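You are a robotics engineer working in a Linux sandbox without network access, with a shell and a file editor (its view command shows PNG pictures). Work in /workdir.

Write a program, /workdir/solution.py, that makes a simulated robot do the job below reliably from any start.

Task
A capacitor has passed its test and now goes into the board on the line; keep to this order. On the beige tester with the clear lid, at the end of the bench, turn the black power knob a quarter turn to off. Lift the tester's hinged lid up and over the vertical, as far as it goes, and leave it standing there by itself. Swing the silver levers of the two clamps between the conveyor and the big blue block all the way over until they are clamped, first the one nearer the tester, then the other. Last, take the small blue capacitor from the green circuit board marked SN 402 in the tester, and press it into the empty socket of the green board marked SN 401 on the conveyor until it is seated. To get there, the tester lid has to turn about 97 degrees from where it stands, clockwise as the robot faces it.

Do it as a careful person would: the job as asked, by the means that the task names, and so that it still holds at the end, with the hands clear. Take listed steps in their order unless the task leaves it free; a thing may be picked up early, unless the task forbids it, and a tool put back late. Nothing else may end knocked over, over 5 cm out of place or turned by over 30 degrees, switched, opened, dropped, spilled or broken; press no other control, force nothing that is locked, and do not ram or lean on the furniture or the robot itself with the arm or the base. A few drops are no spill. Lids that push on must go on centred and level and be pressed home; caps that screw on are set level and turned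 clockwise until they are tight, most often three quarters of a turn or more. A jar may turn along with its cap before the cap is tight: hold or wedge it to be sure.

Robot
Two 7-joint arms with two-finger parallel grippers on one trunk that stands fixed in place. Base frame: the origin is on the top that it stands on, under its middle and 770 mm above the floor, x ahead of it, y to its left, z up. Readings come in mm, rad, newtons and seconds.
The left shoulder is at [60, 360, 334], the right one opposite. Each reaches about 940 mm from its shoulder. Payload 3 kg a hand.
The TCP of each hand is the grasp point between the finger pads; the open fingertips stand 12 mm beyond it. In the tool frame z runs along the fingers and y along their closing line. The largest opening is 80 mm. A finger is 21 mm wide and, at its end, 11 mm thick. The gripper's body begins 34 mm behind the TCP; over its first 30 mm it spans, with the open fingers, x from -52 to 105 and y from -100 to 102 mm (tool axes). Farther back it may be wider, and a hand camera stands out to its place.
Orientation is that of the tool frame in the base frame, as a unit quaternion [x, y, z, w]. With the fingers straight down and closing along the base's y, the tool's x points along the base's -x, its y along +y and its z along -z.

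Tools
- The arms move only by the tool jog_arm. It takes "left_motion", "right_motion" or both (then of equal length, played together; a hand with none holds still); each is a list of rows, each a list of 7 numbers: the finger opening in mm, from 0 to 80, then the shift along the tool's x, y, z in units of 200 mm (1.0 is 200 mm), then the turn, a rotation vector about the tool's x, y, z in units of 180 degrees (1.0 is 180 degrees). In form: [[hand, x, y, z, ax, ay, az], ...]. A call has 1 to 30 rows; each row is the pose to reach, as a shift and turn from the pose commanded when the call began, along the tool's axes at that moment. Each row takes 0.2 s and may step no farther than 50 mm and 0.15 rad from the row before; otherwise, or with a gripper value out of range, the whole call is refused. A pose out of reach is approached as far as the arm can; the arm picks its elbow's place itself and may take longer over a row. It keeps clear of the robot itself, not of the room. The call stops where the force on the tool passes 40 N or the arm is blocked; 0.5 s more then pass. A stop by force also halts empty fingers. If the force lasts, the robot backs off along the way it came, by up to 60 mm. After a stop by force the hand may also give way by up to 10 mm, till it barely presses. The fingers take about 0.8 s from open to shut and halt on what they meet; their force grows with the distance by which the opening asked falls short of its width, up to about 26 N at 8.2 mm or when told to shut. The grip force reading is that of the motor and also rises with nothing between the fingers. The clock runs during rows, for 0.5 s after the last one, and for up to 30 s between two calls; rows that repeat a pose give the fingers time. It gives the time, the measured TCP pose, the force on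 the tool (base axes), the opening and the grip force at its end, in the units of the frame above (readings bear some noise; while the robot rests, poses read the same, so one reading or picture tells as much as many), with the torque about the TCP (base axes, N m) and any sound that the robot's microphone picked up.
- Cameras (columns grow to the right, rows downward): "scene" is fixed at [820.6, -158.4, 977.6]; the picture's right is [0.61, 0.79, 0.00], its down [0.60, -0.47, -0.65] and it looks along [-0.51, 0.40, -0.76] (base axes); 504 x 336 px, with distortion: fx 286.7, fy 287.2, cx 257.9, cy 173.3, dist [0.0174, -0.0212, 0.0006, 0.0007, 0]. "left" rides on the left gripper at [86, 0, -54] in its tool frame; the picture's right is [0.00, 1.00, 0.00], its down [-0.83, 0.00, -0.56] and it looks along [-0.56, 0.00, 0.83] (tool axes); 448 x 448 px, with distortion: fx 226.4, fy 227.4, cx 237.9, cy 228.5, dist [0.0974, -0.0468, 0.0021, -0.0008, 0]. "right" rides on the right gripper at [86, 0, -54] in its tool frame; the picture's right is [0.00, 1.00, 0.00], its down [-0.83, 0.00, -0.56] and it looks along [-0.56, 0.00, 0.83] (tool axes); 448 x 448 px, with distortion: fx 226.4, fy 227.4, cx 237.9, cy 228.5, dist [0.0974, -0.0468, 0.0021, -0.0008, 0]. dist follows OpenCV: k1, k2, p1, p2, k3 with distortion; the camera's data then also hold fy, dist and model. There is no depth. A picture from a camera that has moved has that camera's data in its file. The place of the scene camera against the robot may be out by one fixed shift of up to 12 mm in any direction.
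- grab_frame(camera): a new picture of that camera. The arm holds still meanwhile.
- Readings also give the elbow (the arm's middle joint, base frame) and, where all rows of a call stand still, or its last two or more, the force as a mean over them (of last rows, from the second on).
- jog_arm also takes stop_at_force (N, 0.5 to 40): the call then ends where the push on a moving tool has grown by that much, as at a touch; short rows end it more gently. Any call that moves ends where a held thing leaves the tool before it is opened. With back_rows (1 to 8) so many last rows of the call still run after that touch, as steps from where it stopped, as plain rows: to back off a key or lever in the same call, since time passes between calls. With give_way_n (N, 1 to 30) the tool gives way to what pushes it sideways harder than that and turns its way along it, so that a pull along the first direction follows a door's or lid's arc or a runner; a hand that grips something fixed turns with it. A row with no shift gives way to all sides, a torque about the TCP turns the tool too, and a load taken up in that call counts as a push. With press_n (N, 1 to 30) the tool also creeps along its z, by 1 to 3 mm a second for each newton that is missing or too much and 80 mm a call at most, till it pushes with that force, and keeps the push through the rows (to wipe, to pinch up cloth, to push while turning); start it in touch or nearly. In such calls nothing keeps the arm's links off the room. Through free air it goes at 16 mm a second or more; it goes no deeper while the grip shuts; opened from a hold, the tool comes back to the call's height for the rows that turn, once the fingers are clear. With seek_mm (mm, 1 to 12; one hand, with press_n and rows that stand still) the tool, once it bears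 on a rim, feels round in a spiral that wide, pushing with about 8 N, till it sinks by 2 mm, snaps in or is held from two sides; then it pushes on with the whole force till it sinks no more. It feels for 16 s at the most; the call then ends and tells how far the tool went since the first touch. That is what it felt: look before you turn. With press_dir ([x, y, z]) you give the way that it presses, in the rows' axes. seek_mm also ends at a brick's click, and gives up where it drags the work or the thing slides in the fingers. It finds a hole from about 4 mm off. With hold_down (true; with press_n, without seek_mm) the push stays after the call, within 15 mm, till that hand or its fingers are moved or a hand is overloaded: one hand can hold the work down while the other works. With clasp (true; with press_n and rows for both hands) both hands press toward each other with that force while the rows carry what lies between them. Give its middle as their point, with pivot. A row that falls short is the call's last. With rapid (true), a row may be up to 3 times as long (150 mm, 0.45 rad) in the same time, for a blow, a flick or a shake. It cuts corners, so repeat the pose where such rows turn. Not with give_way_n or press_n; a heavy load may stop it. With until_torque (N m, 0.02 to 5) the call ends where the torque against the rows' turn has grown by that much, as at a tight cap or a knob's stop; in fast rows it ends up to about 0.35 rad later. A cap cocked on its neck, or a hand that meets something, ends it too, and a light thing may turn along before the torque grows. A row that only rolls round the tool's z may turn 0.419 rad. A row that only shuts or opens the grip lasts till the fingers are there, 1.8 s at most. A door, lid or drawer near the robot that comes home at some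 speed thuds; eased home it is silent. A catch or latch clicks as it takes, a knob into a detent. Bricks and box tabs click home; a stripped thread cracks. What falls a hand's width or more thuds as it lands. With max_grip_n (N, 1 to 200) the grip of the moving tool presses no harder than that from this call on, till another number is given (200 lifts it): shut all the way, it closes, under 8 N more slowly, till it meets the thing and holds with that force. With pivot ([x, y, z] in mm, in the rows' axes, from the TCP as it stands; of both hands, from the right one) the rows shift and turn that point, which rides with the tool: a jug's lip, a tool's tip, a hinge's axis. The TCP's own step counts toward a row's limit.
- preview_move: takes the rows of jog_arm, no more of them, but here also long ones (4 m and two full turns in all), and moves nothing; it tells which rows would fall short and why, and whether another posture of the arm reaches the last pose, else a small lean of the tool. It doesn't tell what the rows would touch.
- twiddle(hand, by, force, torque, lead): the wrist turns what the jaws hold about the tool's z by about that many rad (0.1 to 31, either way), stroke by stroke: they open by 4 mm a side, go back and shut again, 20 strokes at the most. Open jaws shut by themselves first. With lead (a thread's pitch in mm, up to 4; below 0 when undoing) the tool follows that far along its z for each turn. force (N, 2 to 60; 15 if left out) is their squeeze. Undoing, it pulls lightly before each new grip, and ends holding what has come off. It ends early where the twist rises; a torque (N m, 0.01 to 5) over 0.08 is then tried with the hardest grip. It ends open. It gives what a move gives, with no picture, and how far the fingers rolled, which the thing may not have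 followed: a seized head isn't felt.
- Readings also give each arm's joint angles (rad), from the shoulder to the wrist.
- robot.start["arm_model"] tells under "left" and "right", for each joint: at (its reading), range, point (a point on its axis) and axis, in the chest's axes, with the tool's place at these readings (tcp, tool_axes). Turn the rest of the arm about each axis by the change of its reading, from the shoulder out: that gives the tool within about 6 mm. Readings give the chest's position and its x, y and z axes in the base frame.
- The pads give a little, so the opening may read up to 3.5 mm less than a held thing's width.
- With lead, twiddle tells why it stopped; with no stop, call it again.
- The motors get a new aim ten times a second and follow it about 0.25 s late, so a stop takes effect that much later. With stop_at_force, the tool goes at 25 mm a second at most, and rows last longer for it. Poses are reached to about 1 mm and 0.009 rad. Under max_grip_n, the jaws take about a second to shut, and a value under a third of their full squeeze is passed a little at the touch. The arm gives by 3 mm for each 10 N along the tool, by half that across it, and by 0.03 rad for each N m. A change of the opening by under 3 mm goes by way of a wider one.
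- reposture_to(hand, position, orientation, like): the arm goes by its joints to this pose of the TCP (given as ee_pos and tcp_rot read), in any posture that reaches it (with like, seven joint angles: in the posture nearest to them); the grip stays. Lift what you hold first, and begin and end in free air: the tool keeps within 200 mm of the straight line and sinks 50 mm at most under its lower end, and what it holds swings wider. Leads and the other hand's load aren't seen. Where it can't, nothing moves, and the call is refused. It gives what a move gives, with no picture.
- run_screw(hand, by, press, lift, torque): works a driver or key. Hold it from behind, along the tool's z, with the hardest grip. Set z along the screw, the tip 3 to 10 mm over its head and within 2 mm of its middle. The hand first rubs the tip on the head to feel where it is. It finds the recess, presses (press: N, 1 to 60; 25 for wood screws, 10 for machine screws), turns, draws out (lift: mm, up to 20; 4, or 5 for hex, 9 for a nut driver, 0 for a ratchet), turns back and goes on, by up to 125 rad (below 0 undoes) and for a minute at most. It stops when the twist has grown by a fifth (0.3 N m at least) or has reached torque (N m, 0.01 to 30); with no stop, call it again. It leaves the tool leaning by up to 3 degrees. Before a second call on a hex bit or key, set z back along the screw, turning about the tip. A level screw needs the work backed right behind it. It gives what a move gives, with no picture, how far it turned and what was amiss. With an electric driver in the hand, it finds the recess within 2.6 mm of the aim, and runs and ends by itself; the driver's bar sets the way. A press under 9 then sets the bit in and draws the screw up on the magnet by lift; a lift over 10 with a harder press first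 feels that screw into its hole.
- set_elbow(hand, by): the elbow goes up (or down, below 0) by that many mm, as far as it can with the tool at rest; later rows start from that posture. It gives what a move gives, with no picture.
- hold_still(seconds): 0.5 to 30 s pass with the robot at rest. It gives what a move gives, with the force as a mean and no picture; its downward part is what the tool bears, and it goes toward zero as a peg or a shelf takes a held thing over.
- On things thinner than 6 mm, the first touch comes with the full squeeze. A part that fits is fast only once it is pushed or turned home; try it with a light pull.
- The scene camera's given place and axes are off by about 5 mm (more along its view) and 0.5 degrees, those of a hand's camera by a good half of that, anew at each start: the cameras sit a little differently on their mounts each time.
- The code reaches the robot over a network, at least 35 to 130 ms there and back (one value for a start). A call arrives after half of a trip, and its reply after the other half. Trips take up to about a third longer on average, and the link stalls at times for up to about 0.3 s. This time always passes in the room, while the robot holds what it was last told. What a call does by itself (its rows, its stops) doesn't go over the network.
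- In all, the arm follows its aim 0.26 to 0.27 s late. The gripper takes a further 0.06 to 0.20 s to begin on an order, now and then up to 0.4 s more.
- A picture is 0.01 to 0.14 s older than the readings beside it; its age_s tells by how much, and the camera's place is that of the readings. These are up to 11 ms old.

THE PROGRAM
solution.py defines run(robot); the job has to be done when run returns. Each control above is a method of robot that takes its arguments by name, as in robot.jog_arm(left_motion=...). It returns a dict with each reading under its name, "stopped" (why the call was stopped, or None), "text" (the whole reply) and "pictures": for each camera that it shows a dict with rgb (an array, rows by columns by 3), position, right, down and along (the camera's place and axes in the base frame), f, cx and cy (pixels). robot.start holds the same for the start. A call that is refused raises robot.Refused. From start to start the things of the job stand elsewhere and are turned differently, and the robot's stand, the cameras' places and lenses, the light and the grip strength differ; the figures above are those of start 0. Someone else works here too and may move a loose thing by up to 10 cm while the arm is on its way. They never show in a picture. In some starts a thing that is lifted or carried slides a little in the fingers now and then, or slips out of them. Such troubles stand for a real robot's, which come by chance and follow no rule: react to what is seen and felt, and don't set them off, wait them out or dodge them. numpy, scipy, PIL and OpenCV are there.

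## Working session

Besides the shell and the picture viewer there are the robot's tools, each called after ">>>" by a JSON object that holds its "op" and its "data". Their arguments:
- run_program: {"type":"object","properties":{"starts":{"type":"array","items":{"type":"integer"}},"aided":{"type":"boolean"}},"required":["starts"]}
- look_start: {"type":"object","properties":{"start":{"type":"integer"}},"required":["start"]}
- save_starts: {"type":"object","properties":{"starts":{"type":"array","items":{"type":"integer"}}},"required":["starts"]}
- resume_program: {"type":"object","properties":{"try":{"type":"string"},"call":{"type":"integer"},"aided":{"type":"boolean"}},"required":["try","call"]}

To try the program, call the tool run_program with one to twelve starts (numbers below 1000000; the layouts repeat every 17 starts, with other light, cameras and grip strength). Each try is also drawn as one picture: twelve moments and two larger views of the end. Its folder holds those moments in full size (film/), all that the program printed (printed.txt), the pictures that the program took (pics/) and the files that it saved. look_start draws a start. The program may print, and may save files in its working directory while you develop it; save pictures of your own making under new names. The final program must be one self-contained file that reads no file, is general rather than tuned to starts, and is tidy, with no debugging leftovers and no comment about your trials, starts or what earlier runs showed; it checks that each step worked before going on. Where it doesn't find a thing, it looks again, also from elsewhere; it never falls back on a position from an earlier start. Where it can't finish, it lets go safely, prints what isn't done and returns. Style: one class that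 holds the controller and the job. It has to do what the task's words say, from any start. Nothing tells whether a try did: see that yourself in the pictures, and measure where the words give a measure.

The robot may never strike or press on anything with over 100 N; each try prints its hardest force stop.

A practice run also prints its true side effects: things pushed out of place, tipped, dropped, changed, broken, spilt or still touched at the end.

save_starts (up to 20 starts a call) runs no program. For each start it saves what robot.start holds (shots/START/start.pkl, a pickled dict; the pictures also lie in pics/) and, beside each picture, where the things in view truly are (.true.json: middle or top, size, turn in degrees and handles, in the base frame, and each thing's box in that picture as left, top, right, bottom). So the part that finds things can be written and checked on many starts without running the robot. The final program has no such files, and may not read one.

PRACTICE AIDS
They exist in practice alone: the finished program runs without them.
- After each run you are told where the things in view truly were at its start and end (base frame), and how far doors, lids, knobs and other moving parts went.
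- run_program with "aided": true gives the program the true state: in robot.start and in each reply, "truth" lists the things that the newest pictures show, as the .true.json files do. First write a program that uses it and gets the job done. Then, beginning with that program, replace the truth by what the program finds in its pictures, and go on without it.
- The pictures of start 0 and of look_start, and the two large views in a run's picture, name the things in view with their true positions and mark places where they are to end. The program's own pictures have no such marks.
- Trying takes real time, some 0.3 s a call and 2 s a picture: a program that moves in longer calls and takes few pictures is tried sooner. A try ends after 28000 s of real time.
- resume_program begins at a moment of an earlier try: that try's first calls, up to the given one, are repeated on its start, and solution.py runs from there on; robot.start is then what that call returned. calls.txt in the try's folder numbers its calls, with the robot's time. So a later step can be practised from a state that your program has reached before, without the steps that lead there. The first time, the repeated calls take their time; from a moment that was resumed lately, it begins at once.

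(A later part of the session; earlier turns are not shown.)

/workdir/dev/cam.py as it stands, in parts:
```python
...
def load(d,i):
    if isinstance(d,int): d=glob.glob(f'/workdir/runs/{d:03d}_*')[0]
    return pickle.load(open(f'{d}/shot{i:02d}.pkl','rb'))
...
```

```bash
cd /workdir; cat dev/p_vision.py dev/p_find.py
```

```text
    # ------------------------------------------------------------------ pictures

    def look(self, target=None, yaw=0.0, distance=200.0, pitch=0.0, roll=0.0, aside=0.0):
        """A picture from the left hand: from where it is, or of a target from this far away.

        The target shows above the fingers; with aside, that much (a tangent) off the middle.
        """
        if target is not None:
            pose = np.r_[NONE, wrap(yaw), pitch, roll]
            sight = np.array([-0.28, aside, 0.96])
            pose[:3] = target[:3] - tool_axes(pose) @ (CAMERA + distance * sight / np.linalg.norm(sight))
            self.travel(pose)
        return self.develop(self.robot.grab_frame(camera="left")["pictures"]["left"])

    def develop(self, picture, side="left"):
        """A picture with its colour channels and the pose of the hand that took it."""
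        self.keep(picture, side)  #D
        rgb = picture["rgb"].astype(np.float32)
        pale = (rgb.min(2) > 0.7 * rgb.max(2)) & (rgb.max(2) > 70) & (rgb.max(2) < 245)
        if pale.any():
            rgb *= rgb[pale].mean() / rgb[pale].mean(0)
        r, g, b = cv2.split(rgb)
        grey = (r + g + b) / 3
        return dict(picture, side=side, hand=self.hand(side), gap=self.readings[side + "_finger_gap"], colour=rgb,
                    channels=np.dstack([grey, 2 * (g - r), b - (r + g) / 2]),
                    frame=np.array([picture["right"], picture["down"], picture["along"]], float))

    def camera(self, view, mount=None):
        """The camera's place and axes, corrected for how it sits on its mount."""
        if mount is None:
            mount = self.mount * (view["side"] == "left")
        tilt = Rotation.from_rotvec(np.radians(mount[3:])).as_matrix()
        return view["position"] + mount[:3] @ view["frame"], tilt @ view["frame"]

    def project(self, view, points, mount=None):
        position, frame = self.camera(view, mount)
        local = (points - position) @ frame.T
        depth = np.maximum(local[..., 2], 1e-3)
        x, y = np.clip(local[..., 0] / depth, -1.5, 1.5), np.clip(local[..., 1] / depth, -1.5, 1.5)
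        k1, k2, p1, p2, k3 = view["dist"]
        r = x * x + y * y
        radial = 1 + np.minimum(r, 2.2) * np.polyval([k3, k2, k1], np.minimum(r, 2.2))
        return np.stack([view["f"] * (x * radial + 2 * p1 * x * y + p2 * (r + 2 * x * x)) + view["cx"],
                         view["fy"] * (y * radial + p1 * (r + 2 * y * y) + 2 * p2 * x * y) + view["cy"]], -1)

    def on_level(self, view, pixels, z):
        """Where the rays through these pixels meet the level z."""
        position, frame = self.camera(view)
        lens = np.array([[view["f"], 0, view["cx"]], [0, view["fy"], view["cy"]], [0, 0, 1]])
        flat = cv2.undistortPoints(np.asarray(pixels, float).reshape(-1, 1, 2), lens, np.array(view["dist"], float))
        rays = np.c_[flat.reshape(-1, 2), np.ones(len(flat))] @ frame
        return position + rays * (z - position[2]) / np.minimum(rays[:, 2:], -0.05)

    def in_sight(self, view, points, pixels, margin):
        """Which points lie in the picture and not behind the hand's own fingers."""
        height, width = view["channels"].shape[:2]
        sight = ((pixels > margin) & (pixels < np.array([width, height]) - 1 - margin)).all(-1)
        origin, rotation = view["hand"][:3], tool_axes(view["hand"])
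        eye = (self.camera(view)[0] - origin) @ rotation
        ray = (points - origin) @ rotation - eye
        for face in (FINGER_WIDTH / 2, -FINGER_WIDTH / 2):
            share = (face - eye[0]) / np.minimum(ray[..., 0], -1e-6)
            y, z = eye[1] + share * ray[..., 1], eye[2] + share * ray[..., 2]
            sight &= (share > 1) | (z > FINGERTIP + 1.5) | ((abs(y) < view["gap"] / 2 - 2) & (z > -25))
        return sight

    def match(self, view, shape, pose, reach):
        """Looks across each visible edge sample for its edge, up to reach pixels either way.

        Gives the samples' points in the thing's frame, their normals and the places found in the
        picture, and whether an edge was found there.
        """
        rotation = axes(pose)
        sight = (self.camera(view)[0] - pose[:3]) @ rotation - shape[:, :3]
        sight /= np.linalg.norm(sight, axis=1, keepdims=True)
        points, along, bright = shape[:, :3].copy(), shape[:, 3:6], shape[:, 6:9].copy()
        rods = shape[:, 16] != 0
        across = np.cross(along[rods], sight[rods]) * shape[rods, 16:17]
        across /= np.linalg.norm(across, axis=1, keepdims=True)
        points[rods] += across * abs(shape[rods, 16:17])
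        bright[rods] = -across * bright[rods, :1]
        world = place(pose, points)
        pixels = self.project(view, world)
        tangent = self.project(view, world + along @ rotation.T * 0.5) - pixels
        tangent /= np.linalg.norm(tangent, axis=1, keepdims=True) + 1e-9
        normal = tangent[:, ::-1] * [1, -1]
        normal *= np.sign((normal * (self.project(view, world + bright @ rotation.T * 0.5) - pixels)).sum(1))[:, None]
        use = (((shape[:, 9:12] * sight).sum(1) >= 0) & ((shape[:, 12:15] * sight).sum(1) <= 0)
               & self.in_sight(view, world, pixels, 4))
        points, pixels, normal, tangent = points[use], pixels[use], normal[use], tangent[use]
        if not use.any():
            return points, normal, pixels, np.zeros(0, bool)
        offsets = np.arange(-reach - 1.5, reach + 1.6, 0.5)
        samples = 0
        for shift in (-1, 0, 1):
            grid = (pixels + shift * tangent)[:, None] + offsets[:, None] * normal[:, None]
            samples += cv2.remap(view["channels"], grid.astype(np.float32), None, cv2.INTER_CUBIC,
                                 borderMode=cv2.BORDER_REPLICATE) / 3
        index = np.arange(len(points))
        profile = samples[index, :, shape[use, 15].astype(int)]
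        slope = (profile[:, 4:] + profile[:, 3:-1] - profile[:, 1:-3] - profile[:, :-4]) / 3
        offsets = offsets[2:-2]
        peaks = (slope[:, 1:-1] >= slope[:, :-2]) & (slope[:, 1:-1] > slope[:, 2:])
        rating = np.where(peaks, slope[:, 1:-1], 0) * np.exp(-0.7 * (offsets[1:-1] / reach) ** 2)
        best = rating.argmax(1) + 1
        before, top, after = (slope[index, best + k] for k in (-1, 0, 1))
        found = (rating.max(1) > 0) & (top > shape[use, 17] * (samples[index, best + 2, GREY] + 30))
        fine = np.clip((before - after) / np.minimum(2 * (before + after - 2 * top), -1e-6), -0.5, 0.5)
        return points, normal, pixels + (offsets[best] + 0.5 * fine)[:, None] * normal, found

    def agreement(self, views, shape, pose, within=1.0, least=0.2):
        """The share of the shape's visible edge samples, or of that least part of all, that is borne out."""
        hits = total = 0
        for view in views:
            points, normal, pixels, found = self.match(view, shape, pose, within + 1)
            miss = ((self.project(view, place(pose, points)) - pixels) * normal).sum(1)
            hits, total = hits + (found & (abs(miss) < within)).sum(), total + len(found)
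        return hits / max(total, least * len(shape) * len(views))

    def fit(self, things, reaches=(8, 5, 3, 2, 2), calibrate=False):
        """Refines the poses of things, each (views, shape, pose, leeway of the pose's six numbers).

        With calibrate, the camera's seat on its mount is refined along with them.
        """
        guesses = [np.array(pose, float) for _, _, pose, _ in things]
        leeway = np.concatenate([thing[3] for thing in things] + [MOUNT_LEEWAY * calibrate])
        prior = np.concatenate(guesses + [np.zeros(6)])
        state = np.concatenate(guesses + [self.mount])
        free = leeway > 0

        def residuals(values):
            state[free] = values
            misses = [((self.project(view, place(state[6 * k:6 * k + 6], points), state[-6:]) - pixels)
                       * normal).sum(1) for k, view, points, normal, pixels in matches]
            return np.concatenate(misses + [0.5 * (state - prior)[free] / leeway[free]])

        for reach in reaches:
            matches = []
            for k, (views, shape, _, _) in enumerate(things):
                for view in views:
                    points, normal, pixels, found = self.match(view, shape, state[6 * k:6 * k + 6], reach)
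                    matches.append((k, view, points[found], normal[found], pixels[found]))
            state[free] = least_squares(residuals, state[free], loss="cauchy", f_scale=0.2 * reach, max_nfev=8).x
            self.mount = state[-6:].copy()
        return [state[6 * k:6 * k + 6].copy() for k in range(len(things))]

    def sweep(self, view, shape, z, centre, span, yaws, scale, count=1):
        """Tries a flat shape at all places within span of centre on the level z, at these yaws.

        Gives the best poses, no two of them at the same place.
        """
        extent = int(np.linalg.norm(shape[:, :2], axis=1).max() / scale) + 2
        cells = (np.arange(2 * (int(span / scale) + extent) + 1) - int(span / scale) - extent) * scale
        grid = np.stack(np.meshgrid(centre[0] + cells, centre[1] + cells, [z], indexing="ij"), -1)[:, :, 0]
        pixels = self.project(view, grid)
        level = cv2.remap(cv2.GaussianBlur(view["channels"][..., GREY], (0, 0), 0.8), pixels.astype(np.float32),
                          None, cv2.INTER_LINEAR, borderMode=cv2.BORDER_REPLICATE)
        field = np.dstack(np.gradient(cv2.GaussianBlur(np.log(np.maximum(level, 0) + 30), (0, 0), 1.0)))
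        field *= self.in_sight(view, grid, pixels, 2)[..., None] / (np.linalg.norm(field, axis=2, keepdims=True) + shape[0, 17])
        shape = shape[(shape[:, 15] == GREY) & (shape[:, 16] == 0) & ~shape[:, 9:12].any(1)]
        ratings = []
        for yaw in yaws:
            rows = turned(shape, turn(Z, yaw))
            stencil = np.zeros((2 * extent + 1, 2 * extent + 1, 2), np.float32)
            np.add.at(stencil, tuple(np.rint(rows[:, :2] / scale).astype(int).T + extent), rows[:, 6:8] / len(rows))
            ratings.append(cv2.matchTemplate(field.astype(np.float32), stencil, cv2.TM_CCORR))
        rating, which, results = np.max(ratings, 0), np.argmax(ratings, 0), []
        for _ in range(count):
            i, j = np.unravel_index(rating.argmax(), rating.shape)
            results.append(np.array([*grid[i + extent, j + extent], yaws[which[i, j]], 0, 0]))
            rating[max(i - 5, 0):i + 6, max(j - 5, 0):j + 6] = -1
        return results

    def best_fit(self, views, shape, guesses, leeway):
        """Fits a shape from each of these guesses. Gives the best agreement and its pose."""
        poses = [self.fit([(views, shape, guess, leeway)], reaches=(6, 4, 3, 2))[0] for guess in guesses]
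        return max(((self.agreement(views, shape, pose), pose) for pose in poses),
                   key=lambda rated: rated[0], default=(0.0, None))

    def swing(self, views, shape, pose, index, angles):
        """How far a part stands turned from a pose by its angle of this index; None if it isn't seen."""
        about = np.eye(6)[index]
        rough = max(angles, key=lambda angle: self.agreement(views, shape, pose + angle * about, 2.0, 1.0))
        fine, = self.fit([(views, shape, pose + rough * about, 10 * about)], reaches=(3, 2))
        self.note("swing", rough, fine[index] - pose[index], self.agreement(views, shape, fine, 1.5, 0.8))  #D
        return fine[index] - pose[index] if self.agreement(views, shape, fine, 1.5, 0.8) > 0.6 else None

    def blots(self, view, channel, z):
        """The green or blue blots of a picture, laid on the level z, as (pose, width, length) of rectangles."""
        r, g, b = cv2.split(cv2.GaussianBlur(view["colour"], (0, 0), 0.7))
        mask = (g > 1.15 * r + 6) & (g > b) & (b > r) if channel == GREEN else b > 1.25 * np.maximum(r, g) + 6
        mask = cv2.morphologyEx(mask.astype(np.uint8), cv2.MORPH_CLOSE, np.ones((5, 5)))
        found = []
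        for outline in cv2.findContours(mask, cv2.RETR_EXTERNAL, cv2.CHAIN_APPROX_SIMPLE)[0]:
            if cv2.contourArea(outline) > 40:
                flat = self.on_level(view, cv2.convexHull(outline), z)[:, :2]
                middle, (a, b), angle = cv2.minAreaRect(flat.astype(np.float32))
                found.append((np.array([*middle, z, wrap(angle + 90 * (a > b), 180), 0, 0]), min(a, b), max(a, b)))
        return found

    # ------------------------------------------------------------------ finding things

    def lookouts(self, bearings):
        """Pictures from high up, at these bearings from the left shoulder."""
        for bearing in bearings:
            self.travel(np.r_[SHOULDERS["left"] + turn(Z, bearing) @ X * CRUISE_RADIUS + 450 * Z, NONE])
            yield self.look()

    def spot_tester(self, view):
        middle = self.on_level(view, [view["cx"], 0.7 * view["cy"]], TESTER_HEIGHT)[0]
        guesses = self.sweep(view, TESTER, TESTER_HEIGHT, middle, 300, np.arange(-180, 180, 4), 3, count=8)
        agreement, pose = self.best_fit([view], TESTER, guesses, [20, 20, 8, 10, 0, 0])
        self.note("tester", agreement, pose)  #D
        return pose if agreement > 0.65 else None

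    def find_tester(self):
        """Finds the tester and, from the different views of it, how the camera sits on the hand."""
        first = self.develop(self.robot.start["pictures"]["left"])
        for view in itertools.chain([first], self.lookouts([90, 110, 65, 40, 130, 10, -20])):
            pose = self.spot_tester(view)
            if pose is None:
                continue
            panel, yaw = place(pose, PANEL), pose[3]
            views = [view, self.look(panel, yaw + 30, 280, aside=0.25),
                     self.look(panel, yaw, 240, pitch=-15, roll=12), self.look(panel, yaw - 45, 240, pitch=12),
                     self.look(pose, yaw - 90, 190)]
            self.tester, = self.fit([(views, TESTER, pose, [20, 20, 20, 5, 0, 0])], (10, 6, 4, 3, 2, 2), True)
            self.views["tester"] = views
            self.note("TESTER", self.tester, self.mount, self.agreement(views, TESTER, self.tester))  #D
            if self.agreement(views, TESTER, self.tester) > 0.6:
                return
            self.mount = np.zeros(6)
        raise RuntimeError("the tester wasn't found")

    def spot_board(self, view):
        """The line's board in one picture: it is tried at different heights round the green that is off the tester."""
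        guesses = []
        for z in range(120, 201, 20):
            green = [(length, pose) for pose, _, length in self.blots(view, GREEN, z)
                     if np.linalg.norm(pose[:2] - place(self.tester, PANEL)[:2]) > 300]
            if green:
                middle = max(green, key=lambda blot: blot[0])[1]
                guesses += self.sweep(view, BOARD, z, middle, 70, np.arange(-180, 180, 4), 2)
        agreement, pose = self.best_fit([view], BOARD, guesses, [20, 20, 20, 10, 0, 0])
        self.note("board", agreement, pose)  #D
        return pose if agreement > 0.65 else None

    def find_board(self):
        """Finds the board on the conveyor, and refines the camera's seat on these views as well."""
        first = self.develop(self.robot.start["pictures"]["right"], "right")
        for view in itertools.chain([first], self.lookouts([-20, -45, 5, 30])):
            pose = self.spot_board(view)
            if pose is None:
                continue
            yaw = wrap(pose[3], 180)
            views = [self.look(pose, yaw, 300, aside=0.25)]
            pose = self.spot_board(views[0])
            if pose is None:
                continue
            views += [self.look(pose, yaw + 40, 190, aside=-0.3), self.look(pose, yaw, 190, pitch=15),
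                      self.look(pose, yaw - 40, 190, pitch=-12, roll=12, aside=0.3), self.look(pose, yaw - 80, 170)]
            _, self.board = self.fit([(self.views["tester"], TESTER, self.tester, [20, 20, 20, 5, 0, 0]),
                                      (views, BOARD, pose, [20, 20, 20, 5, 1, 1])], (5, 3, 2, 2), True)
            self.views["board"] = views
            self.note("BOARD", self.board, self.mount, self.agreement(views, BOARD, self.board))  #D
            if self.agreement(views, BOARD, self.board) > 0.65:
                return
        raise RuntimeError("the board on the conveyor wasn't found")

    def spot_clamps(self, view):
        z = self.board[2] + CLAMPS_OVER_BOARD
        guesses = self.sweep(view, CLAMPS, z, self.board, 220, np.arange(-180, 180, 3), 2.5, count=4)
        agreement, pose = self.best_fit([view], CLAMPS, guesses, [10, 10, 3, 5, 0, 0])
        self.note("clamps", agreement, pose)  #D
        return pose if agreement > 0.7 else None

    def find_levers(self):
        """The poses of the feet of the two clamps' levers, the one nearer the tester first."""
        more = (self.look(self.board + np.r_[ahead, 0, 0, NONE], wrap(self.board[3], 180) + swivel, 320)
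                for ahead, swivel in ((60, 0), (60, -40), (60, 40), (-60, 0)))
        for view in itertools.chain(self.views["board"][:1], more):
            pose = self.spot_clamps(view)
            if pose is None:
                continue
            middle = place(pose, LEVER_FEET.mean(0) + [15, 20, 0])
            views = [view, self.look(middle, pose[3] - 58, 190), self.look(middle, pose[3], 170)]
            pose, = self.fit([(views, CLAMPS, pose, [10, 10, 10, 5, 0, 0])], (4, 3, 2, 2))
            self.views["clamps"] = views[1:]
            self.note("CLAMPS", pose, self.agreement(views, CLAMPS, pose))  #D
            if self.agreement(views, CLAMPS, pose) > 0.65:
                feet = [chain(pose, np.r_[foot, NONE]) for foot in LEVER_FEET]
                return sorted(feet, key=lambda foot: np.linalg.norm(foot[:2] - self.tester[:2]))
        raise RuntimeError("the clamps weren't found")

    def spot_capacitor(self, view, z, near):
        """The blue blot of the capacitor's size that lies nearest to a place, laid on the level z."""
        poses = [pose for pose, width, length in self.blots(view, BLUE, z) if 12 < width < 55 and 30 < length < 85]
        return min(poses, key=lambda pose: np.linalg.norm(pose[:2] - near[:2]), default=None)

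    def measure_capacitor(self, near):
        """The capacitor's pose from two close views of where it is thought to be; None if it isn't there."""
        views, normal, moment = [], np.zeros((3, 3)), np.zeros(3)
        for swivel, aside in ((-25, 0.3), (0, -0.15)):
            views.append(self.look(near, near[3] + swivel, 170, aside=aside))
            near = self.spot_capacitor(views[-1], near[2], near)
            if near is None:
                return None
            eye = self.camera(views[-1])[0]
            ray = (near[:3] - eye) / np.linalg.norm(near[:3] - eye)
            normal += np.eye(3) - np.outer(ray, ray)
            moment += eye - ray * (ray @ eye)
        near[:3] = np.linalg.solve(normal, moment)
        agreement, pose = self.best_fit(views, CAPACITOR, [near], [10, 10, 10, 10, 3, 3])
        self.note("CAPACITOR", agreement, pose, near)  #D
        return pose if agreement > 0.6 else None
```

```bash
cd /workdir; cat dev/p_job.py dev/p_debug.py dev/off.py; cat lg.sh sheet.py
```

```text
    # ------------------------------------------------------------------ the steps

    def switch_off(self):
        self.find_tester()
        views = self.views["tester"][-1:]
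        for attempt in range(5):
            angle = self.swing(views, POINTER, self.tester, 3, np.arange(-105, 20, 5))
            if angle is not None and abs(angle) < (4.5 if self.clicked else 2):
                return
            if angle is not None and attempt < 4:
                if self.take_hold(chain(self.tester, np.r_[KNOB_GRIP, angle, 0, 0]), 30, 10):
                    self.turn_home(lambda a: chain(self.tester, np.r_[KNOB_GRIP, a, 0, 0]), angle, 10)
                    self.let_go(30)
            self.opening = 80.0
            views = [self.look(self.tester, self.tester[3] - 20 * attempt, 180)]
        raise RuntimeError("the knob doesn't stand at OFF")

    def lid_grip(self, angle):
        """The hand's pose on the handle with the lid at this angle; it leans less than the lid does."""
        position = HINGE + turn(Y, angle) @ HANDLE_GRIP
        return chain(self.tester, pose_of(position, turn(Y, 0.45 * angle) @ turn(Z, 90)))

    def lift_lid(self, angle):
        """Swings the lid, held at this angle, on till it meets its stop."""
        if self.follow([self.lid_grip(a) for a in [*np.arange(angle, LID_OPEN - 5, 3)[1:], max(angle, LID_OPEN - 3)]]):
            return
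        for _ in range(3):
            x, _, z = place(inverse(self.tester), self.hand()[:3]) - HINGE
            angle = np.degrees(np.arctan2(HANDLE_GRIP[2], HANDLE_GRIP[0]) - np.arctan2(z, x))
            self.note("lid by hand", angle)  #D
            if angle > LID_OPEN - 0.7:
                return
            self.follow([self.lid_grip(a) for a in np.arange(angle + 1, LID_OPEN + 4)], stop_at_force=10)

    def open_lid(self):
        hinge = chain(self.tester, np.r_[HINGE, NONE])
        views = self.views["tester"][:4]
        for attempt in range(5):
            angle = self.swing(views, HANDLE, hinge, 4, np.arange(-2, 104, 0.5))
            if angle is not None and angle > LID_OPEN - 2:
                return
            if angle is not None and attempt < 4:
                self.travel(chain(self.lid_grip(angle), np.r_[60 * Z, NONE]), CRUISE_HEIGHT * (attempt > 0))
                if self.take_hold(self.lid_grip(angle), 30, 10):
                    self.lift_lid(angle)
                    self.let_go(26)
                views = [self.look()]
            else:
                if attempt % 2:
                    self.travel(chain(self.lid_grip(LID_OPEN), np.r_[90 * Z, NONE]), CRUISE_HEIGHT)
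                    views = [self.look()]
                else:
                    views = [self.look(place(hinge, [-110, 0, 80]), hinge[3] + 90, 320)]
        raise RuntimeError("the lid doesn't stand open")

    def close_clamp(self, clamp):
        def arc(a):
            return chain(clamp, np.r_[turn(Z, a) @ LEVER_GRIP, a, 0, 0])

        views, self.clicked = self.views["clamps"], False
        for attempt in range(5):
            angle = self.swing(views, LEVER, clamp, 3, np.arange(-66, 9, 3))
            if angle is not None and angle > (-4 if self.clicked else -1.5):
                return
            if angle is not None and attempt < 4 and self.take_hold(arc(angle), 20, 6.5):
                self.turn_home(arc, angle, 10)
                self.let_go(20, 40)
            self.opening = 80.0
            views = [self.look(clamp, clamp[3] - 20 * attempt, 150)]
        raise RuntimeError("a clamp's lever isn't all the way over")

    def close_clamps(self):
        self.opening = 80.0
        self.find_board()
        for clamp in self.find_levers():
            self.close_clamp(clamp)

    def move_capacitor(self):
        self.opening = 80.0
        capacitor = self.measure_capacitor(chain(self.tester, np.r_[PANEL + 13 * Z, NONE]))
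        grip = np.r_[capacitor[:3] + 9 * Z, capacitor[3], 0, 0]
        self.take_hold(grip, 70, 50)
        held = chain(inverse(grip), capacitor)
        self.look()
        self.follow([raised(self.aim, 12)], step=4)
        self.follow([raised(self.aim, 40)], step=15)
        view = self.look()
        agreement, pose = self.best_fit([view], CAPACITOR, [chain(self.hand(), held)], [5, 1, 5, 1, 5, 1])
        held = chain(inverse(self.hand()), pose)
        self.note("held", agreement, held)  #D
        seat = chain(self.board, SEATED)
        self.travel(chain(raised(seat, 40), inverse(held)))
        for height in (20, 12, 7):
            view = self.look()
            agreement, pose = self.best_fit([view], CAPACITOR, [chain(self.hand(), held)], [5, 1, 5, 1, 5, 1])
            held = chain(inverse(self.hand()), pose)
            fits, board = self.best_fit([view], BOARD, [self.board], [5, 5, 0, 2, 0, 0])
            self.note("held", agreement, held, "board", fits, board)  #D
            seat = chain(board, SEATED)
            self.follow([chain(raised(seat, height), inverse(held))], step=8)
        for height in (5, 4, 3, 2, 1, 0, -1, -2, -3, -4, -5, -6, -7, -8, -9, -10):
            self.jog([raised(self.aim, -1)] * 3)
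            view = self.look()
            agreement, pose = self.best_fit([view], CAPACITOR, [chain(self.hand(), held)], [5, 1, 5, 1, 5, 1])
            self.note("in socket", agreement, chain(inverse(board), pose))  #D
            if self.force()[2] > 22:
                break
        self.let_go(66)
        self.opening = 80.0
        pose = self.measure_capacitor(seat)
        self.note("in socket", chain(inverse(board), pose))  #D

    def run(self):
        steps = [("switching the tester off", self.switch_off), ("opening the lid", self.open_lid),
                 ("closing the clamps", self.close_clamps), ("seating the capacitor", self.move_capacitor)]
        self.follow([np.r_[SHOULDERS["right"] + [340, 0, max(self.hand("right")[2], 420)], NONE]], side="right")
        for name, step in steps:
            self.note("==", name)  #D
            step()


def run(robot):
    Job(robot).run()

import pickle, time
np.set_printoptions(precision=2, suppress=True, linewidth=200)
def _keep(self, picture, side):
    if getattr(self, 'offline', False): return
    self.n = getattr(self, 'n', 0) + 1
    d = dict(picture); d['cam'] = side
    for h in ('left', 'right'): d[h + '_p'] = np.array(self.readings[h + '_ee_pos']); d[h + '_q'] = np.array(self.readings[h + '_tcp_rot']); d[h + '_gap'] = self.readings[h + '_finger_gap']
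    d['mount'] = self.mount.copy()
    pickle.dump(d, open(f'shot{self.n - 1:02d}.pkl', 'wb'))
    self.note('shot', self.n - 1)
def _note(self, *a):
    line = ' '.join(str(round(float(x), 2)) if isinstance(x, (float, np.floating)) else str(x) for x in a)
    if getattr(self, 'offline', False): print(line)
    else: open('log.txt', 'a').write(line + '\n')
def _jogged(self, poses, side, options):
    r = self.readings; self.calls = getattr(self, 'calls', 0) + 1
    self.note(f"  t={r['t']:.1f}", side[0], len(poses), self.hand(side).round(1), 'e', (self.hand(side) - poses[-1]).round(1), 'F', r[side + '_force'], 'T', r[side + '_torque'], 'g', r[side + '_finger_gap'], r[side + '_grip_force'], options or '', (r['stopped'] or '')[:400], r.pop('heard', '') or '', r['text'][-420:] if 'seek_mm' in options else '')
Job.keep, Job.note, Job.jogged = _keep, _note, _jogged
import sys,pickle,json,glob; sys.path.insert(0,'/workdir/dev')
exec(open('/workdir/solution.py').read())
from cam import ld,pad
class R: pass
def job(start=None):
    r=R(); r.start=pickle.load(open(f'/workdir/shots/{start or 0}/start.pkl','rb')); j=Job(r); j.offline=True; return j
def lv(j,d,i):
    p=ld(d,i); h=p['cam']
    j.readings.update({h+'_ee_pos':p[h+'_p'],h+'_tcp_rot':p[h+'_q'],h+'_finger_gap':p[h+'_gap']})
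    if 'mount' in p: j.mount=p['mount']
    return j.develop(p,h)
def draw(v,view,items,k=3,box=None,reach=2):
    im=cv2.resize(view['rgb'][:,:,::-1],None,fx=k,fy=k,interpolation=cv2.INTER_CUBIC); allp=[]
    for shape,pose in items:
        pts,n,px,f=v.match(view,shape,pose,reach); q=v.project(view,place(pose,pts)); allp.append(q)
        for a,b,ok,nn in zip(q,px,f,n):
            good=ok and abs((a-b)@nn)<1
            cv2.circle(im,tuple(np.rint((a+.5)*k-.5).astype(int)),1,(0,255,255) if good else (0,0,255),-1)
    if box is None: return im
    c=np.vstack(allp).mean(0); x,y=np.clip(c-box/2,0,448-box).astype(int); return im[y*k:(y+box)*k,x*k:(x+box)*k]
def truth(s,name):
    return [t for c in ('scene','left','right') for t in json.load(open(f'/workdir/shots/{s}/pics/000_{c}.true.json'))['things'] if name in t['name']][0]
#!/bin/bash
# lg.sh RUN [from-pattern] [width]
d=$(ls -d runs/$1* | head -1)
sed -n "/${2:-.}/,\$p" $d/log.txt | sed 's/  */ /g; s/\[ /[/g; s/ \]/]/g; s/, /,/g; s/-0\. /0 /g; s/\. / /g; s/\.\]/]/g; s/stop_at_force/saf/' | cut -c1-${3:-230}
import pickle,cv2,numpy as np,sys,glob
d=sys.argv[1]; ids=[int(a) for a in sys.argv[3:]]; k=float(sys.argv[2])
ims=[]
for i in ids:
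    f=glob.glob(f'{d}/**/shot{i:02d}.pkl',recursive=True)[0]
    p=pickle.load(open(f,'rb')); im=np.zeros((448,504 if p['cam']=='scene' else 448,3),np.uint8); a=p['rgb'][:,:,::-1]; im[:a.shape[0],:a.shape[1]]=a
    im=cv2.resize(im,(int(448*k),int(448*k)),interpolation=cv2.INTER_CUBIC); cv2.putText(im,str(i),(5,25),0,0.8,(0,0,255),2); ims.append(im)
c=3 if k<1.3 else 2
c=min(c,len(ims))
while len(ims)%c: ims.append(ims[0]*0)
cv2.imwrite('v/s.png',np.vstack([np.hstack(ims[i:i+c]) for i in range(0,len(ims),c)]))
```

View /workdir/runs/013_start0/film.png

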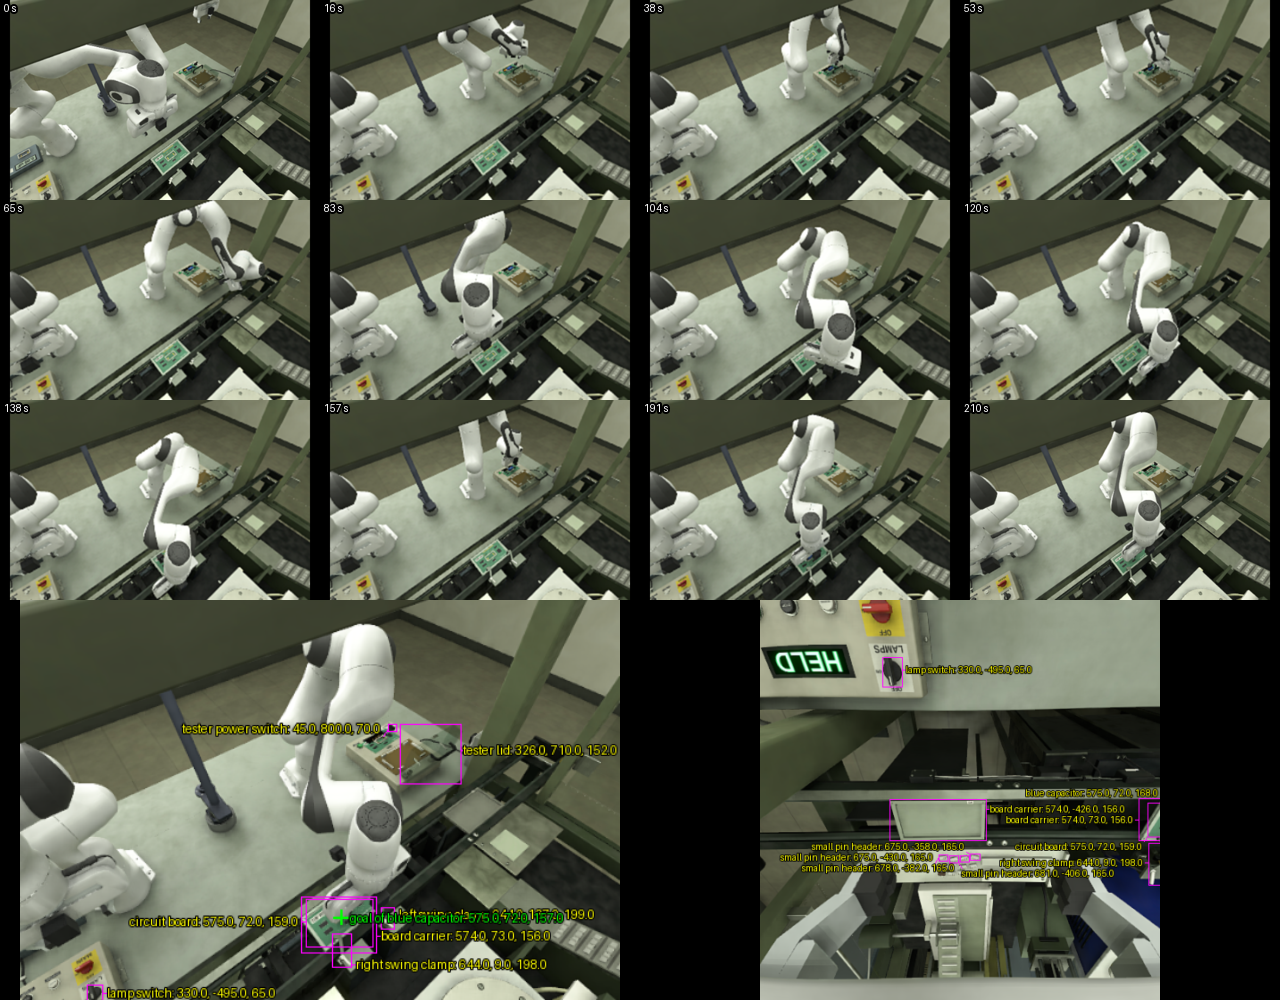

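```bash
cd /workdir; ls runs/013_start0 runs/013_start0/film | head -80; ./lg.sh 013 "seating the cap" 200
```

```text
runs/013_start0:
calls.txt
film
film.png
log.txt
pics
printed.txt
shot00.pkl
shot01.pkl
shot02.pkl
shot03.pkl
shot04.pkl
shot05.pkl
shot06.pkl
shot07.pkl
shot08.pkl
shot09.pkl
shot10.pkl
shot11.pkl
shot12.pkl
shot13.pkl
shot14.pkl
shot15.pkl
shot16.pkl
shot17.pkl
shot18.pkl
shot19.pkl
shot20.pkl
shot21.pkl
shot22.pkl
shot23.pkl
shot24.pkl
shot25.pkl
shot26.pkl
shot27.pkl
shot28.pkl
shot29.pkl
shot30.pkl
shot31.pkl
shot32.pkl
shot33.pkl
shot34.pkl
shot35.pkl
shot36.pkl
shot37.pkl
shot38.pkl
shot39.pkl
shot40.pkl
shot41.pkl
shot42.pkl
solution.py

runs/013_start0/film:
00_0s.png
01_16s.png
02_38s.png
03_53s.png
04_65s.png
05_83s.png
06_104s.png
07_120s.png
08_138s.png
09_157s.png
10_191s.png
11_210s.png
== seating the capacitor
 t=149.1 l 24 [343.4 566.7 329.6 -14.5 -0.2 0] e [1.4 -0.6 -0.4 -0.1 -0.2 0] F [0.5,-0.5,0.5] T [0.0,0.0,0.0] g 80.2 0.1 
 t=152.7 l 15 [89.9 646.9 178.9 -24.4 0 -0.1] e [-1.1 -1 2.6 0.4 0 -0.1] F [-0.1,0.1,0.8] T [0.0,0.0,0.01] g 80.2 0.2 
shot 18
 t=155.0 l 8 [109.8 743.1 181.3 4.6 0.3 0.2] e [0.9 1.9 -0.1 -0.1 0.3 0.2] F [0.3,0.1,0.4] T [0.04,0.0,0.0] g 80.2 0.1 
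shot 19
CAPACITOR 0.93 [71.46 711.51 72.92 4.74 -3.52 -1.05] [69.37 711.5 82.02 5.24 0 0]
 t=157.4 l 7 [68.4 711.4 116.8 4.5 0 -0.1] e [-3.1 -0.1 -0.1 -0.3 0 -0.1] F [-0.6,0.4,-0.9] T [-0.01,-0.04,0.01] g 70.2 0.1 
 t=159.0 l 4 [72.3 711.7 99.5 4.5 0 -0.1] e [0.8 0.2 -0.4 -0.3 0 -0.1] F [-0.3,0.7,-0.6] T [0.0,-0.03,-0.01] g 70.2 0.0 {'saf': 8} 
 t=160.6 l 4 [72.4 711.7 80.9 4.5 0 -0.1] e [0.9 0.2 -1 -0.3 0 -0.1] F [0.4,-0.4,0.3] T [-0.02,-0.01,-0.02] g 70.2 0.1 {'saf': 8} 
 t=162.3 l 1 [72.4 712 80.9 4.5 0 -0.1] e [0.7 0.4 -0.7 -0.2 0 -0.1] F [-0.6,0.6,0.3] T [0.01,0.04,0.05] g 49.2 26.0 
shot 20
 t=164.0 l 5 [72.4 711.8 92.1 4.5 0 -0.1] e [0.7 0.2 -1.5 -0.2 0 -0.1] F [-0.3,0.9,0.1] T [0.0,-0.02,-0.01] g 49.2 25.7 
 t=165.5 l 5 [71.5 712.5 132 4.5 0 -0.1] e [-0.4 0.9 -1.2 -0.1 0 -0.1] F [0.1,0.3,-0.2] T [0.01,0.02,-0.02] g 49.2 25.7 
shot 21
held 0.93 [0.33 -0.11 -8.06 0.12 2.41 -0.52]
 t=171.2 l 24 [405.5 291.6 329.9 1 -2.1 0.6] e [2.7 2.1 -0.1 0.5 0 -0] F [-0.4,-0.1,-0.1] T [-0.03,-0.01,0.04] g 49.2 26.1 
 t=174.6 l 14 [571.5 73.1 216.6 -0.2 -2.4 0.8] e [-1.2 -0.2 -0.2 -0.1 0 0.1] F [-0.8,0.1,-1.2] T [-0.02,-0.02,-0.03] g 49.2 25.8 
shot 22
held 0.7 [-0.11 -0.21 -7.6 0.8 3.79 0.19] board 0.81 [573.47 73.17 156.76 -0.04 -0.01 0.15]
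 t=176.4 l 5 [573.7 72.1 196.3 -0.8 -3.6 -0.1] e [0.6 -1.2 0 0 0.2 -0.1] F [-0.1,-0.1,-0.6] T [0.04,0.0,-0.01] g 49.2 25.5 
shot 23
held 0.72 [0.19 -0.43 -7.77 1.09 3.28 0.3] board 0.7 [573.46 72.99 156.76 -0.08 -0.01 0.15]
 t=177.8 l 3 [572.4 72.9 187.6 -1.3 -3.6 -0.1] e [-0.4 -0.5 -0.9 -0.1 -0.3 0] F [-0.2,-0.1,-0.9] T [0.0,-0.02,-0.03] g 49.2 26.3 
shot 24
held 0.73 [-0.24 -0.31 -7.64 0.88 2.61 0.35] board 0.67 [573.25 73.22 156.76 0.07 -0.01 0.15]
 t=179.3 l 3 [572.9 73.1 182.3 -0.8 -2.8 -0.2] e [-0.2 -0.4 -1.1 0 -0.1 -0.1] F [0.1,0.2,-0.6] T [-0.03,-0.03,-0.02] g 49.2 26.1 
 t=180.4 l 3 [572.9 73.2 181.3 -0.8 -2.8 -0.2] e [-0.2 -0.2 -0.8 0 -0.1 -0] F [-0.9,-0.1,0.5] T [0.03,0.01,-0.01] g 49.1 26.2 
shot 25
in socket 0.71 [-0.33 -0.29 16.74 0.29 -0.98 -0]
 t=181.8 l 3 [573 73.2 181.3 -0.8 -2.8 -0.2] e [-0.1 -0.2 0.2 0 -0.1 -0] F [0.2,0.3,-0.3] T [0.01,-0.01,0.01] g 49.1 26.1 
shot 26
in socket 0.71 [-0.33 -0.23 16.73 0.1 -1.01 -0.14]
 t=183.2 l 3 [572.7 73.1 180.1 -0.8 -2.8 -0.2] e [-0.4 -0.3 0 0 -0.1 -0] F [-0.2,0.8,-0.1] T [0.02,-0.03,-0.04] g 49.1 25.5 
shot 27
in socket 0.91 [0.21 -0.45 15.82 -0.44 1.59 -0.56]
 t=184.6 l 3 [573.3 74 179 -0.8 -2.8 -0.2] e [0.2 0.6 -0.1 0 -0.1 -0] F [0.3,-0.4,-0.2] T [0.0,-0.02,0.0] g 49.1 25.7 
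shot 28
in socket 0.9 [1.26 0.71 14.44 -0.3 3.6 -0.33]
 t=186.0 l 3 [574.4 73.4 178.7 -0.8 -2.8 -0.2] e [1.3 0 0.6 0 -0.1 -0] F [0.5,0.1,2.0] T [-0.01,0.0,0.01] g 49.1 26.0 
shot 29
in socket 0.89 [2.15 -0.13 14.05 0.17 4.58 -0.19]
 t=187.7 l 3 [573.9 72.9 176.9 -0.8 -2.8 -0.2] e [0.8 -0.5 -0.2 0 -0.1 -0] F [0.3,-0.2,0.6] T [-0.03,-0.01,0.02] g 49.1 25.8 
shot 30
in socket 0.83 [4 -0.66 12.32 -0.27 13.67 -0.32]
 t=189.1 l 3 [574.4 73.3 176.2 -0.8 -2.8 -0.1] e [1.3 -0.1 0.1 0 -0.1 0.1] F [-0.2,-0.6,1.2] T [0.01,0.04,0.0] g 49.1 25.8 
shot 31
in socket 0.81 [5.29 0.05 10.83 -0.69 15.15 -0.34]
 t=190.5 l 3 [574.5 73.3 176.2 -0.8 -2.8 -0.1] e [1.4 -0.1 1.1 0 -0.1 0.1] F [-0.6,-0.1,2.8] T [0.06,0.05,0.01] g 49.1 25.9 
shot 32
in socket 0.52 [0.84 0.02 11.11 0.19 -4.83 -0.08]
 t=191.9 l 3 [574.6 73.2 176.1 -0.8 -2.7 0] e [1.5 -0.2 2 0 -0.1 0.2] F [-1.0,0.3,5.0] T [0.13,0.03,0.05] g 49.1 26.1 
shot 33
in socket 0.52 [1.16 -0.08 11.32 0.1 -4.1 -0.05]
 t=193.3 l 3 [574.7 73 176 -0.8 -2.7 0.1] e [1.6 -0.4 2.9 0 -0.1 0.3] F [-1.1,1.8,7.5] T [0.18,0.05,0.04] g 49.1 26.3 
shot 34
in socket 0.5 [1.27 -0.18 11.21 0.11 -5.4 0.12]
 t=194.7 l 3 [574.9 72.8 176 -0.8 -2.7 0.1] e [1.8 -0.6 3.9 0 -0.1 0.3] F [-1.0,0.7,8.9] T [0.15,0.11,0.03] g 49.1 25.4 
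shot 35
in socket 0.52 [1.61 -0.65 11.17 0.17 -4.32 0.16]
 t=196.0 l 3 [574.9 72.9 175.7 -0.8 -2.9 0.1] e [1.8 -0.5 4.6 0 -0.2 0.3] F [-0.5,0.4,11.1] T [0.18,0.07,0.03] g 49.1 25.8 
shot 36
in socket 0.52 [1.59 -0.66 11.16 0.13 -4.49 0.14]
 t=197.3 l 3 [574.9 72.8 175.6 -0.8 -2.9 0.1] e [1.8 -0.6 5.5 0 -0.2 0.3] F [0.1,0.0,13.3] T [0.22,0.08,0.03] g 49.1 26.2 
shot 37
in socket 0.52 [1.56 -0.64 11.26 0.01 -2.93 0.06]
 t=198.7 l 3 [575 72.7 175.6 -0.8 -2.9 0.1] e [1.9 -0.7 6.5 0 -0.2 0.3] F [-0.7,1.2,15.1] T [0.21,0.13,0.03] g 49.1 26.2 
shot 38
in socket 0.52 [1.78 -0.83 11.12 0.15 -5.08 0.16]
 t=200.1 l 3 [575.2 72.5 175.6 -0.8 -2.9 0.1] e [2.1 -0.9 7.5 0 -0.2 0.3] F [-1.7,2.0,17.6] T [0.21,0.15,-0.01] g 49.1 25.7 
shot 39
in socket 0.52 [1.89 -1 11.18 0.17 -4.53 0.22]
 t=201.5 l 3 [575.3 72.5 175.5 -0.8 -2.9 0.1] e [2.2 -0.9 8.4 0 -0.2 0.3] F [-3.0,1.6,19.5] T [0.2,0.16,0.05] g 49.1 25.7 
shot 40
in socket 0.52 [2.11 -1.26 10.93 0.21 -4.81 0.28]
 t=203.6 l 1 [575 72.2 175.7 -0.8 -2.9 0.2] e [1.9 -1.2 8.6 0 -0.2 0.4] F [1.4,0.5,0.3] T [0.02,0.0,0.02] g 66.1 0.0 
 t=205.2 l 5 [570.9 73.6 226.1 -0.8 -2.6 -0.2] e [-1.1 1.6 -9.5 0 0.2 -0.5] F [0.1,-0.5,0.1] T [0.02,0.01,-0.01] g 66.1 0.1 
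 t=207.6 l 9 [589.8 12.2 272.6 -24.8 0 0.2] e [0.5 0.3 1.5 0.1 0 0.2] F [-1.4,0.1,0.6] T [-0.02,0.01,-0.03] g 79.9 0.0 
shot 41
 t=209.8 l 8 [615.4 97.4 275 -0.6 0 -0.2] e [0.4 -0.6 -1.1 -0.4 0 -0.2] F [-0.5,-0.6,0.1] T [-0.01,-0.02,0.01] g 79.9 0.1 
shot 42
CAPACITOR 0.88 [574.72 71.7 167.87 -0.85 -4.68 -1.78] [572.69 71.87 176.78 -0.01 0 0]
in socket [1.47 -1.49 11.12 -0.9 -4.67 -1.93]
```

```bash
cd /workdir; python3 - <<'E'
import json
for s in (0,):
  for c in ('scene','left','right'):
    d=json.load(open(f'shots/{s}/pics/000_{c}.true.json'))
    print(c, [k for k in d if k!='things'])
    for t in d['things']:
        if any(w in t['name'] for w in ('capac','circuit','socket','carrier')): print(t)
    for k in d:
        if k!='things': print(k,d[k])
E
cat runs/013_start0/printed.txt; ls runs/013_start0/pics | tail; tail -30 runs/013_start0/calls.txt | cut -c1-200
```

```text
scene ['time_s']
{'name': 'blue capacitor', 'centre': [60.0, 710.0, 73.0], 'size': [50.0, 19.0, 22.0], 'yaw': -90.0, 'tilt': 0, 'foot_top_z': [62.0, 85.0], 'box': [296, 110, 306, 119]}
{'name': 'board SN 401 socket', 'top': [574.0, 74.0, 157.0], 'size': [52.0, 21.0], 'yaw': -90.0}
{'name': 'circuit board', 'centre': [574.0, 74.0, 159.0], 'size': [158.0, 82.0, 8.0], 'yaw': -90.0, 'tilt': 0, 'foot_top_z': [155.0, 163.0], 'box': [240, 238, 299, 291]}
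{'name': 'board carrier', 'centre': [574.0, 74.0, 156.0], 'size': [178.0, 100.0, 9.0], 'yaw': -90.0, 'tilt': 0, 'foot_top_z': [151.0, 160.0], 'box': [236, 234, 303, 296]}
{'name': 'circuit board', 'centre': [60.0, 710.0, 64.0], 'size': [158.0, 82.0, 8.0], 'yaw': -90.0, 'tilt': 0, 'foot_top_z': [59.0, 68.0], 'box': [284, 107, 317, 127]}
time_s 0.0
left ['time_s']
{'name': 'blue capacitor', 'centre': [60.0, 710.0, 73.0], 'size': [50.0, 19.0, 22.0], 'yaw': -90.0, 'tilt': 0, 'foot_top_z': [62.0, 85.0], 'box': [181, 115, 212, 130]}
{'name': 'board SN 401 socket', 'top': [574.0, 74.0, 157.0], 'size': [52.0, 21.0], 'yaw': -90.0}
{'name': 'circuit board', 'centre': [574.0, 74.0, 159.0], 'size': [158.0, 82.0, 8.0], 'yaw': -90.0, 'tilt': 0, 'foot_top_z': [155.0, 163.0], 'box': [-17, 329, 6, 347]}
{'name': 'board carrier', 'centre': [574.0, 74.0, 156.0], 'size': [178.0, 100.0, 9.0], 'yaw': -90.0, 'tilt': 0, 'foot_top_z': [151.0, 160.0], 'box': [-17, 327, 14, 349]}
{'name': 'circuit board', 'centre': [60.0, 710.0, 64.0], 'size': [158.0, 82.0, 8.0], 'yaw': -90.0, 'tilt': 0, 'foot_top_z': [59.0, 68.0], 'box': [148, 94, 242, 146]}
time_s 0.0
right ['time_s']
{'name': 'blue capacitor', 'centre': [60.0, 710.0, 73.0], 'size': [50.0, 19.0, 22.0], 'yaw': -90.0, 'tilt': 0, 'foot_top_z': [62.0, 85.0]}
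{'name': 'board SN 401 socket', 'top': [574.0, 74.0, 157.0], 'size': [52.0, 21.0], 'yaw': -90.0}
{'name': 'circuit board', 'centre': [574.0, 74.0, 159.0], 'size': [158.0, 82.0, 8.0], 'yaw': -90.0, 'tilt': 0, 'foot_top_z': [155.0, 163.0], 'box': [217, 152, 333, 207]}
{'name': 'board carrier', 'centre': [574.0, 74.0, 156.0], 'size': [178.0, 100.0, 9.0], 'yaw': -90.0, 'tilt': 0, 'foot_top_z': [151.0, 160.0], 'box': [209, 145, 343, 213]}
{'name': 'circuit board', 'centre': [60.0, 710.0, 64.0], 'size': [158.0, 82.0, 8.0], 'yaw': -90.0, 'tilt': 0, 'foot_top_z': [59.0, 68.0]}
time_s 0.0
143_left.json
143_left.png
145_left.json
145_left.png
148_left.json
148_left.png
152_left.json
152_left.png
154_left.json
154_left.png
101 186.0 s jog_arm
102 186.3 s grab_frame
103 187.7 s jog_arm
104 187.7 s grab_frame
105 189.1 s jog_arm
106 189.2 s grab_frame
107 190.5 s jog_arm
108 190.6 s grab_frame
109 191.9 s jog_arm
110 191.9 s grab_frame
111 193.3 s jog_arm
112 193.3 s grab_frame
113 194.7 s jog_arm
114 194.7 s grab_frame
115 196.0 s jog_arm
116 196.1 s grab_frame
117 197.3 s jog_arm
118 197.4 s grab_frame
119 198.7 s jog_arm
120 198.7 s grab_frame
121 200.1 s jog_arm
122 200.1 s grab_frame
123 201.5 s jog_arm
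124 201.5 s grab_frame
125 203.6 s jog_arm
126 205.2 s jog_arm
127 207.6 s jog_arm
128 207.6 s grab_frame
129 209.8 s jog_arm
130 210.0 s grab_frame
```

```bash
cd /workdir; python3 sheet.py runs/013_start0 1.4 18 19 41 42
```

```text
(no output)
```

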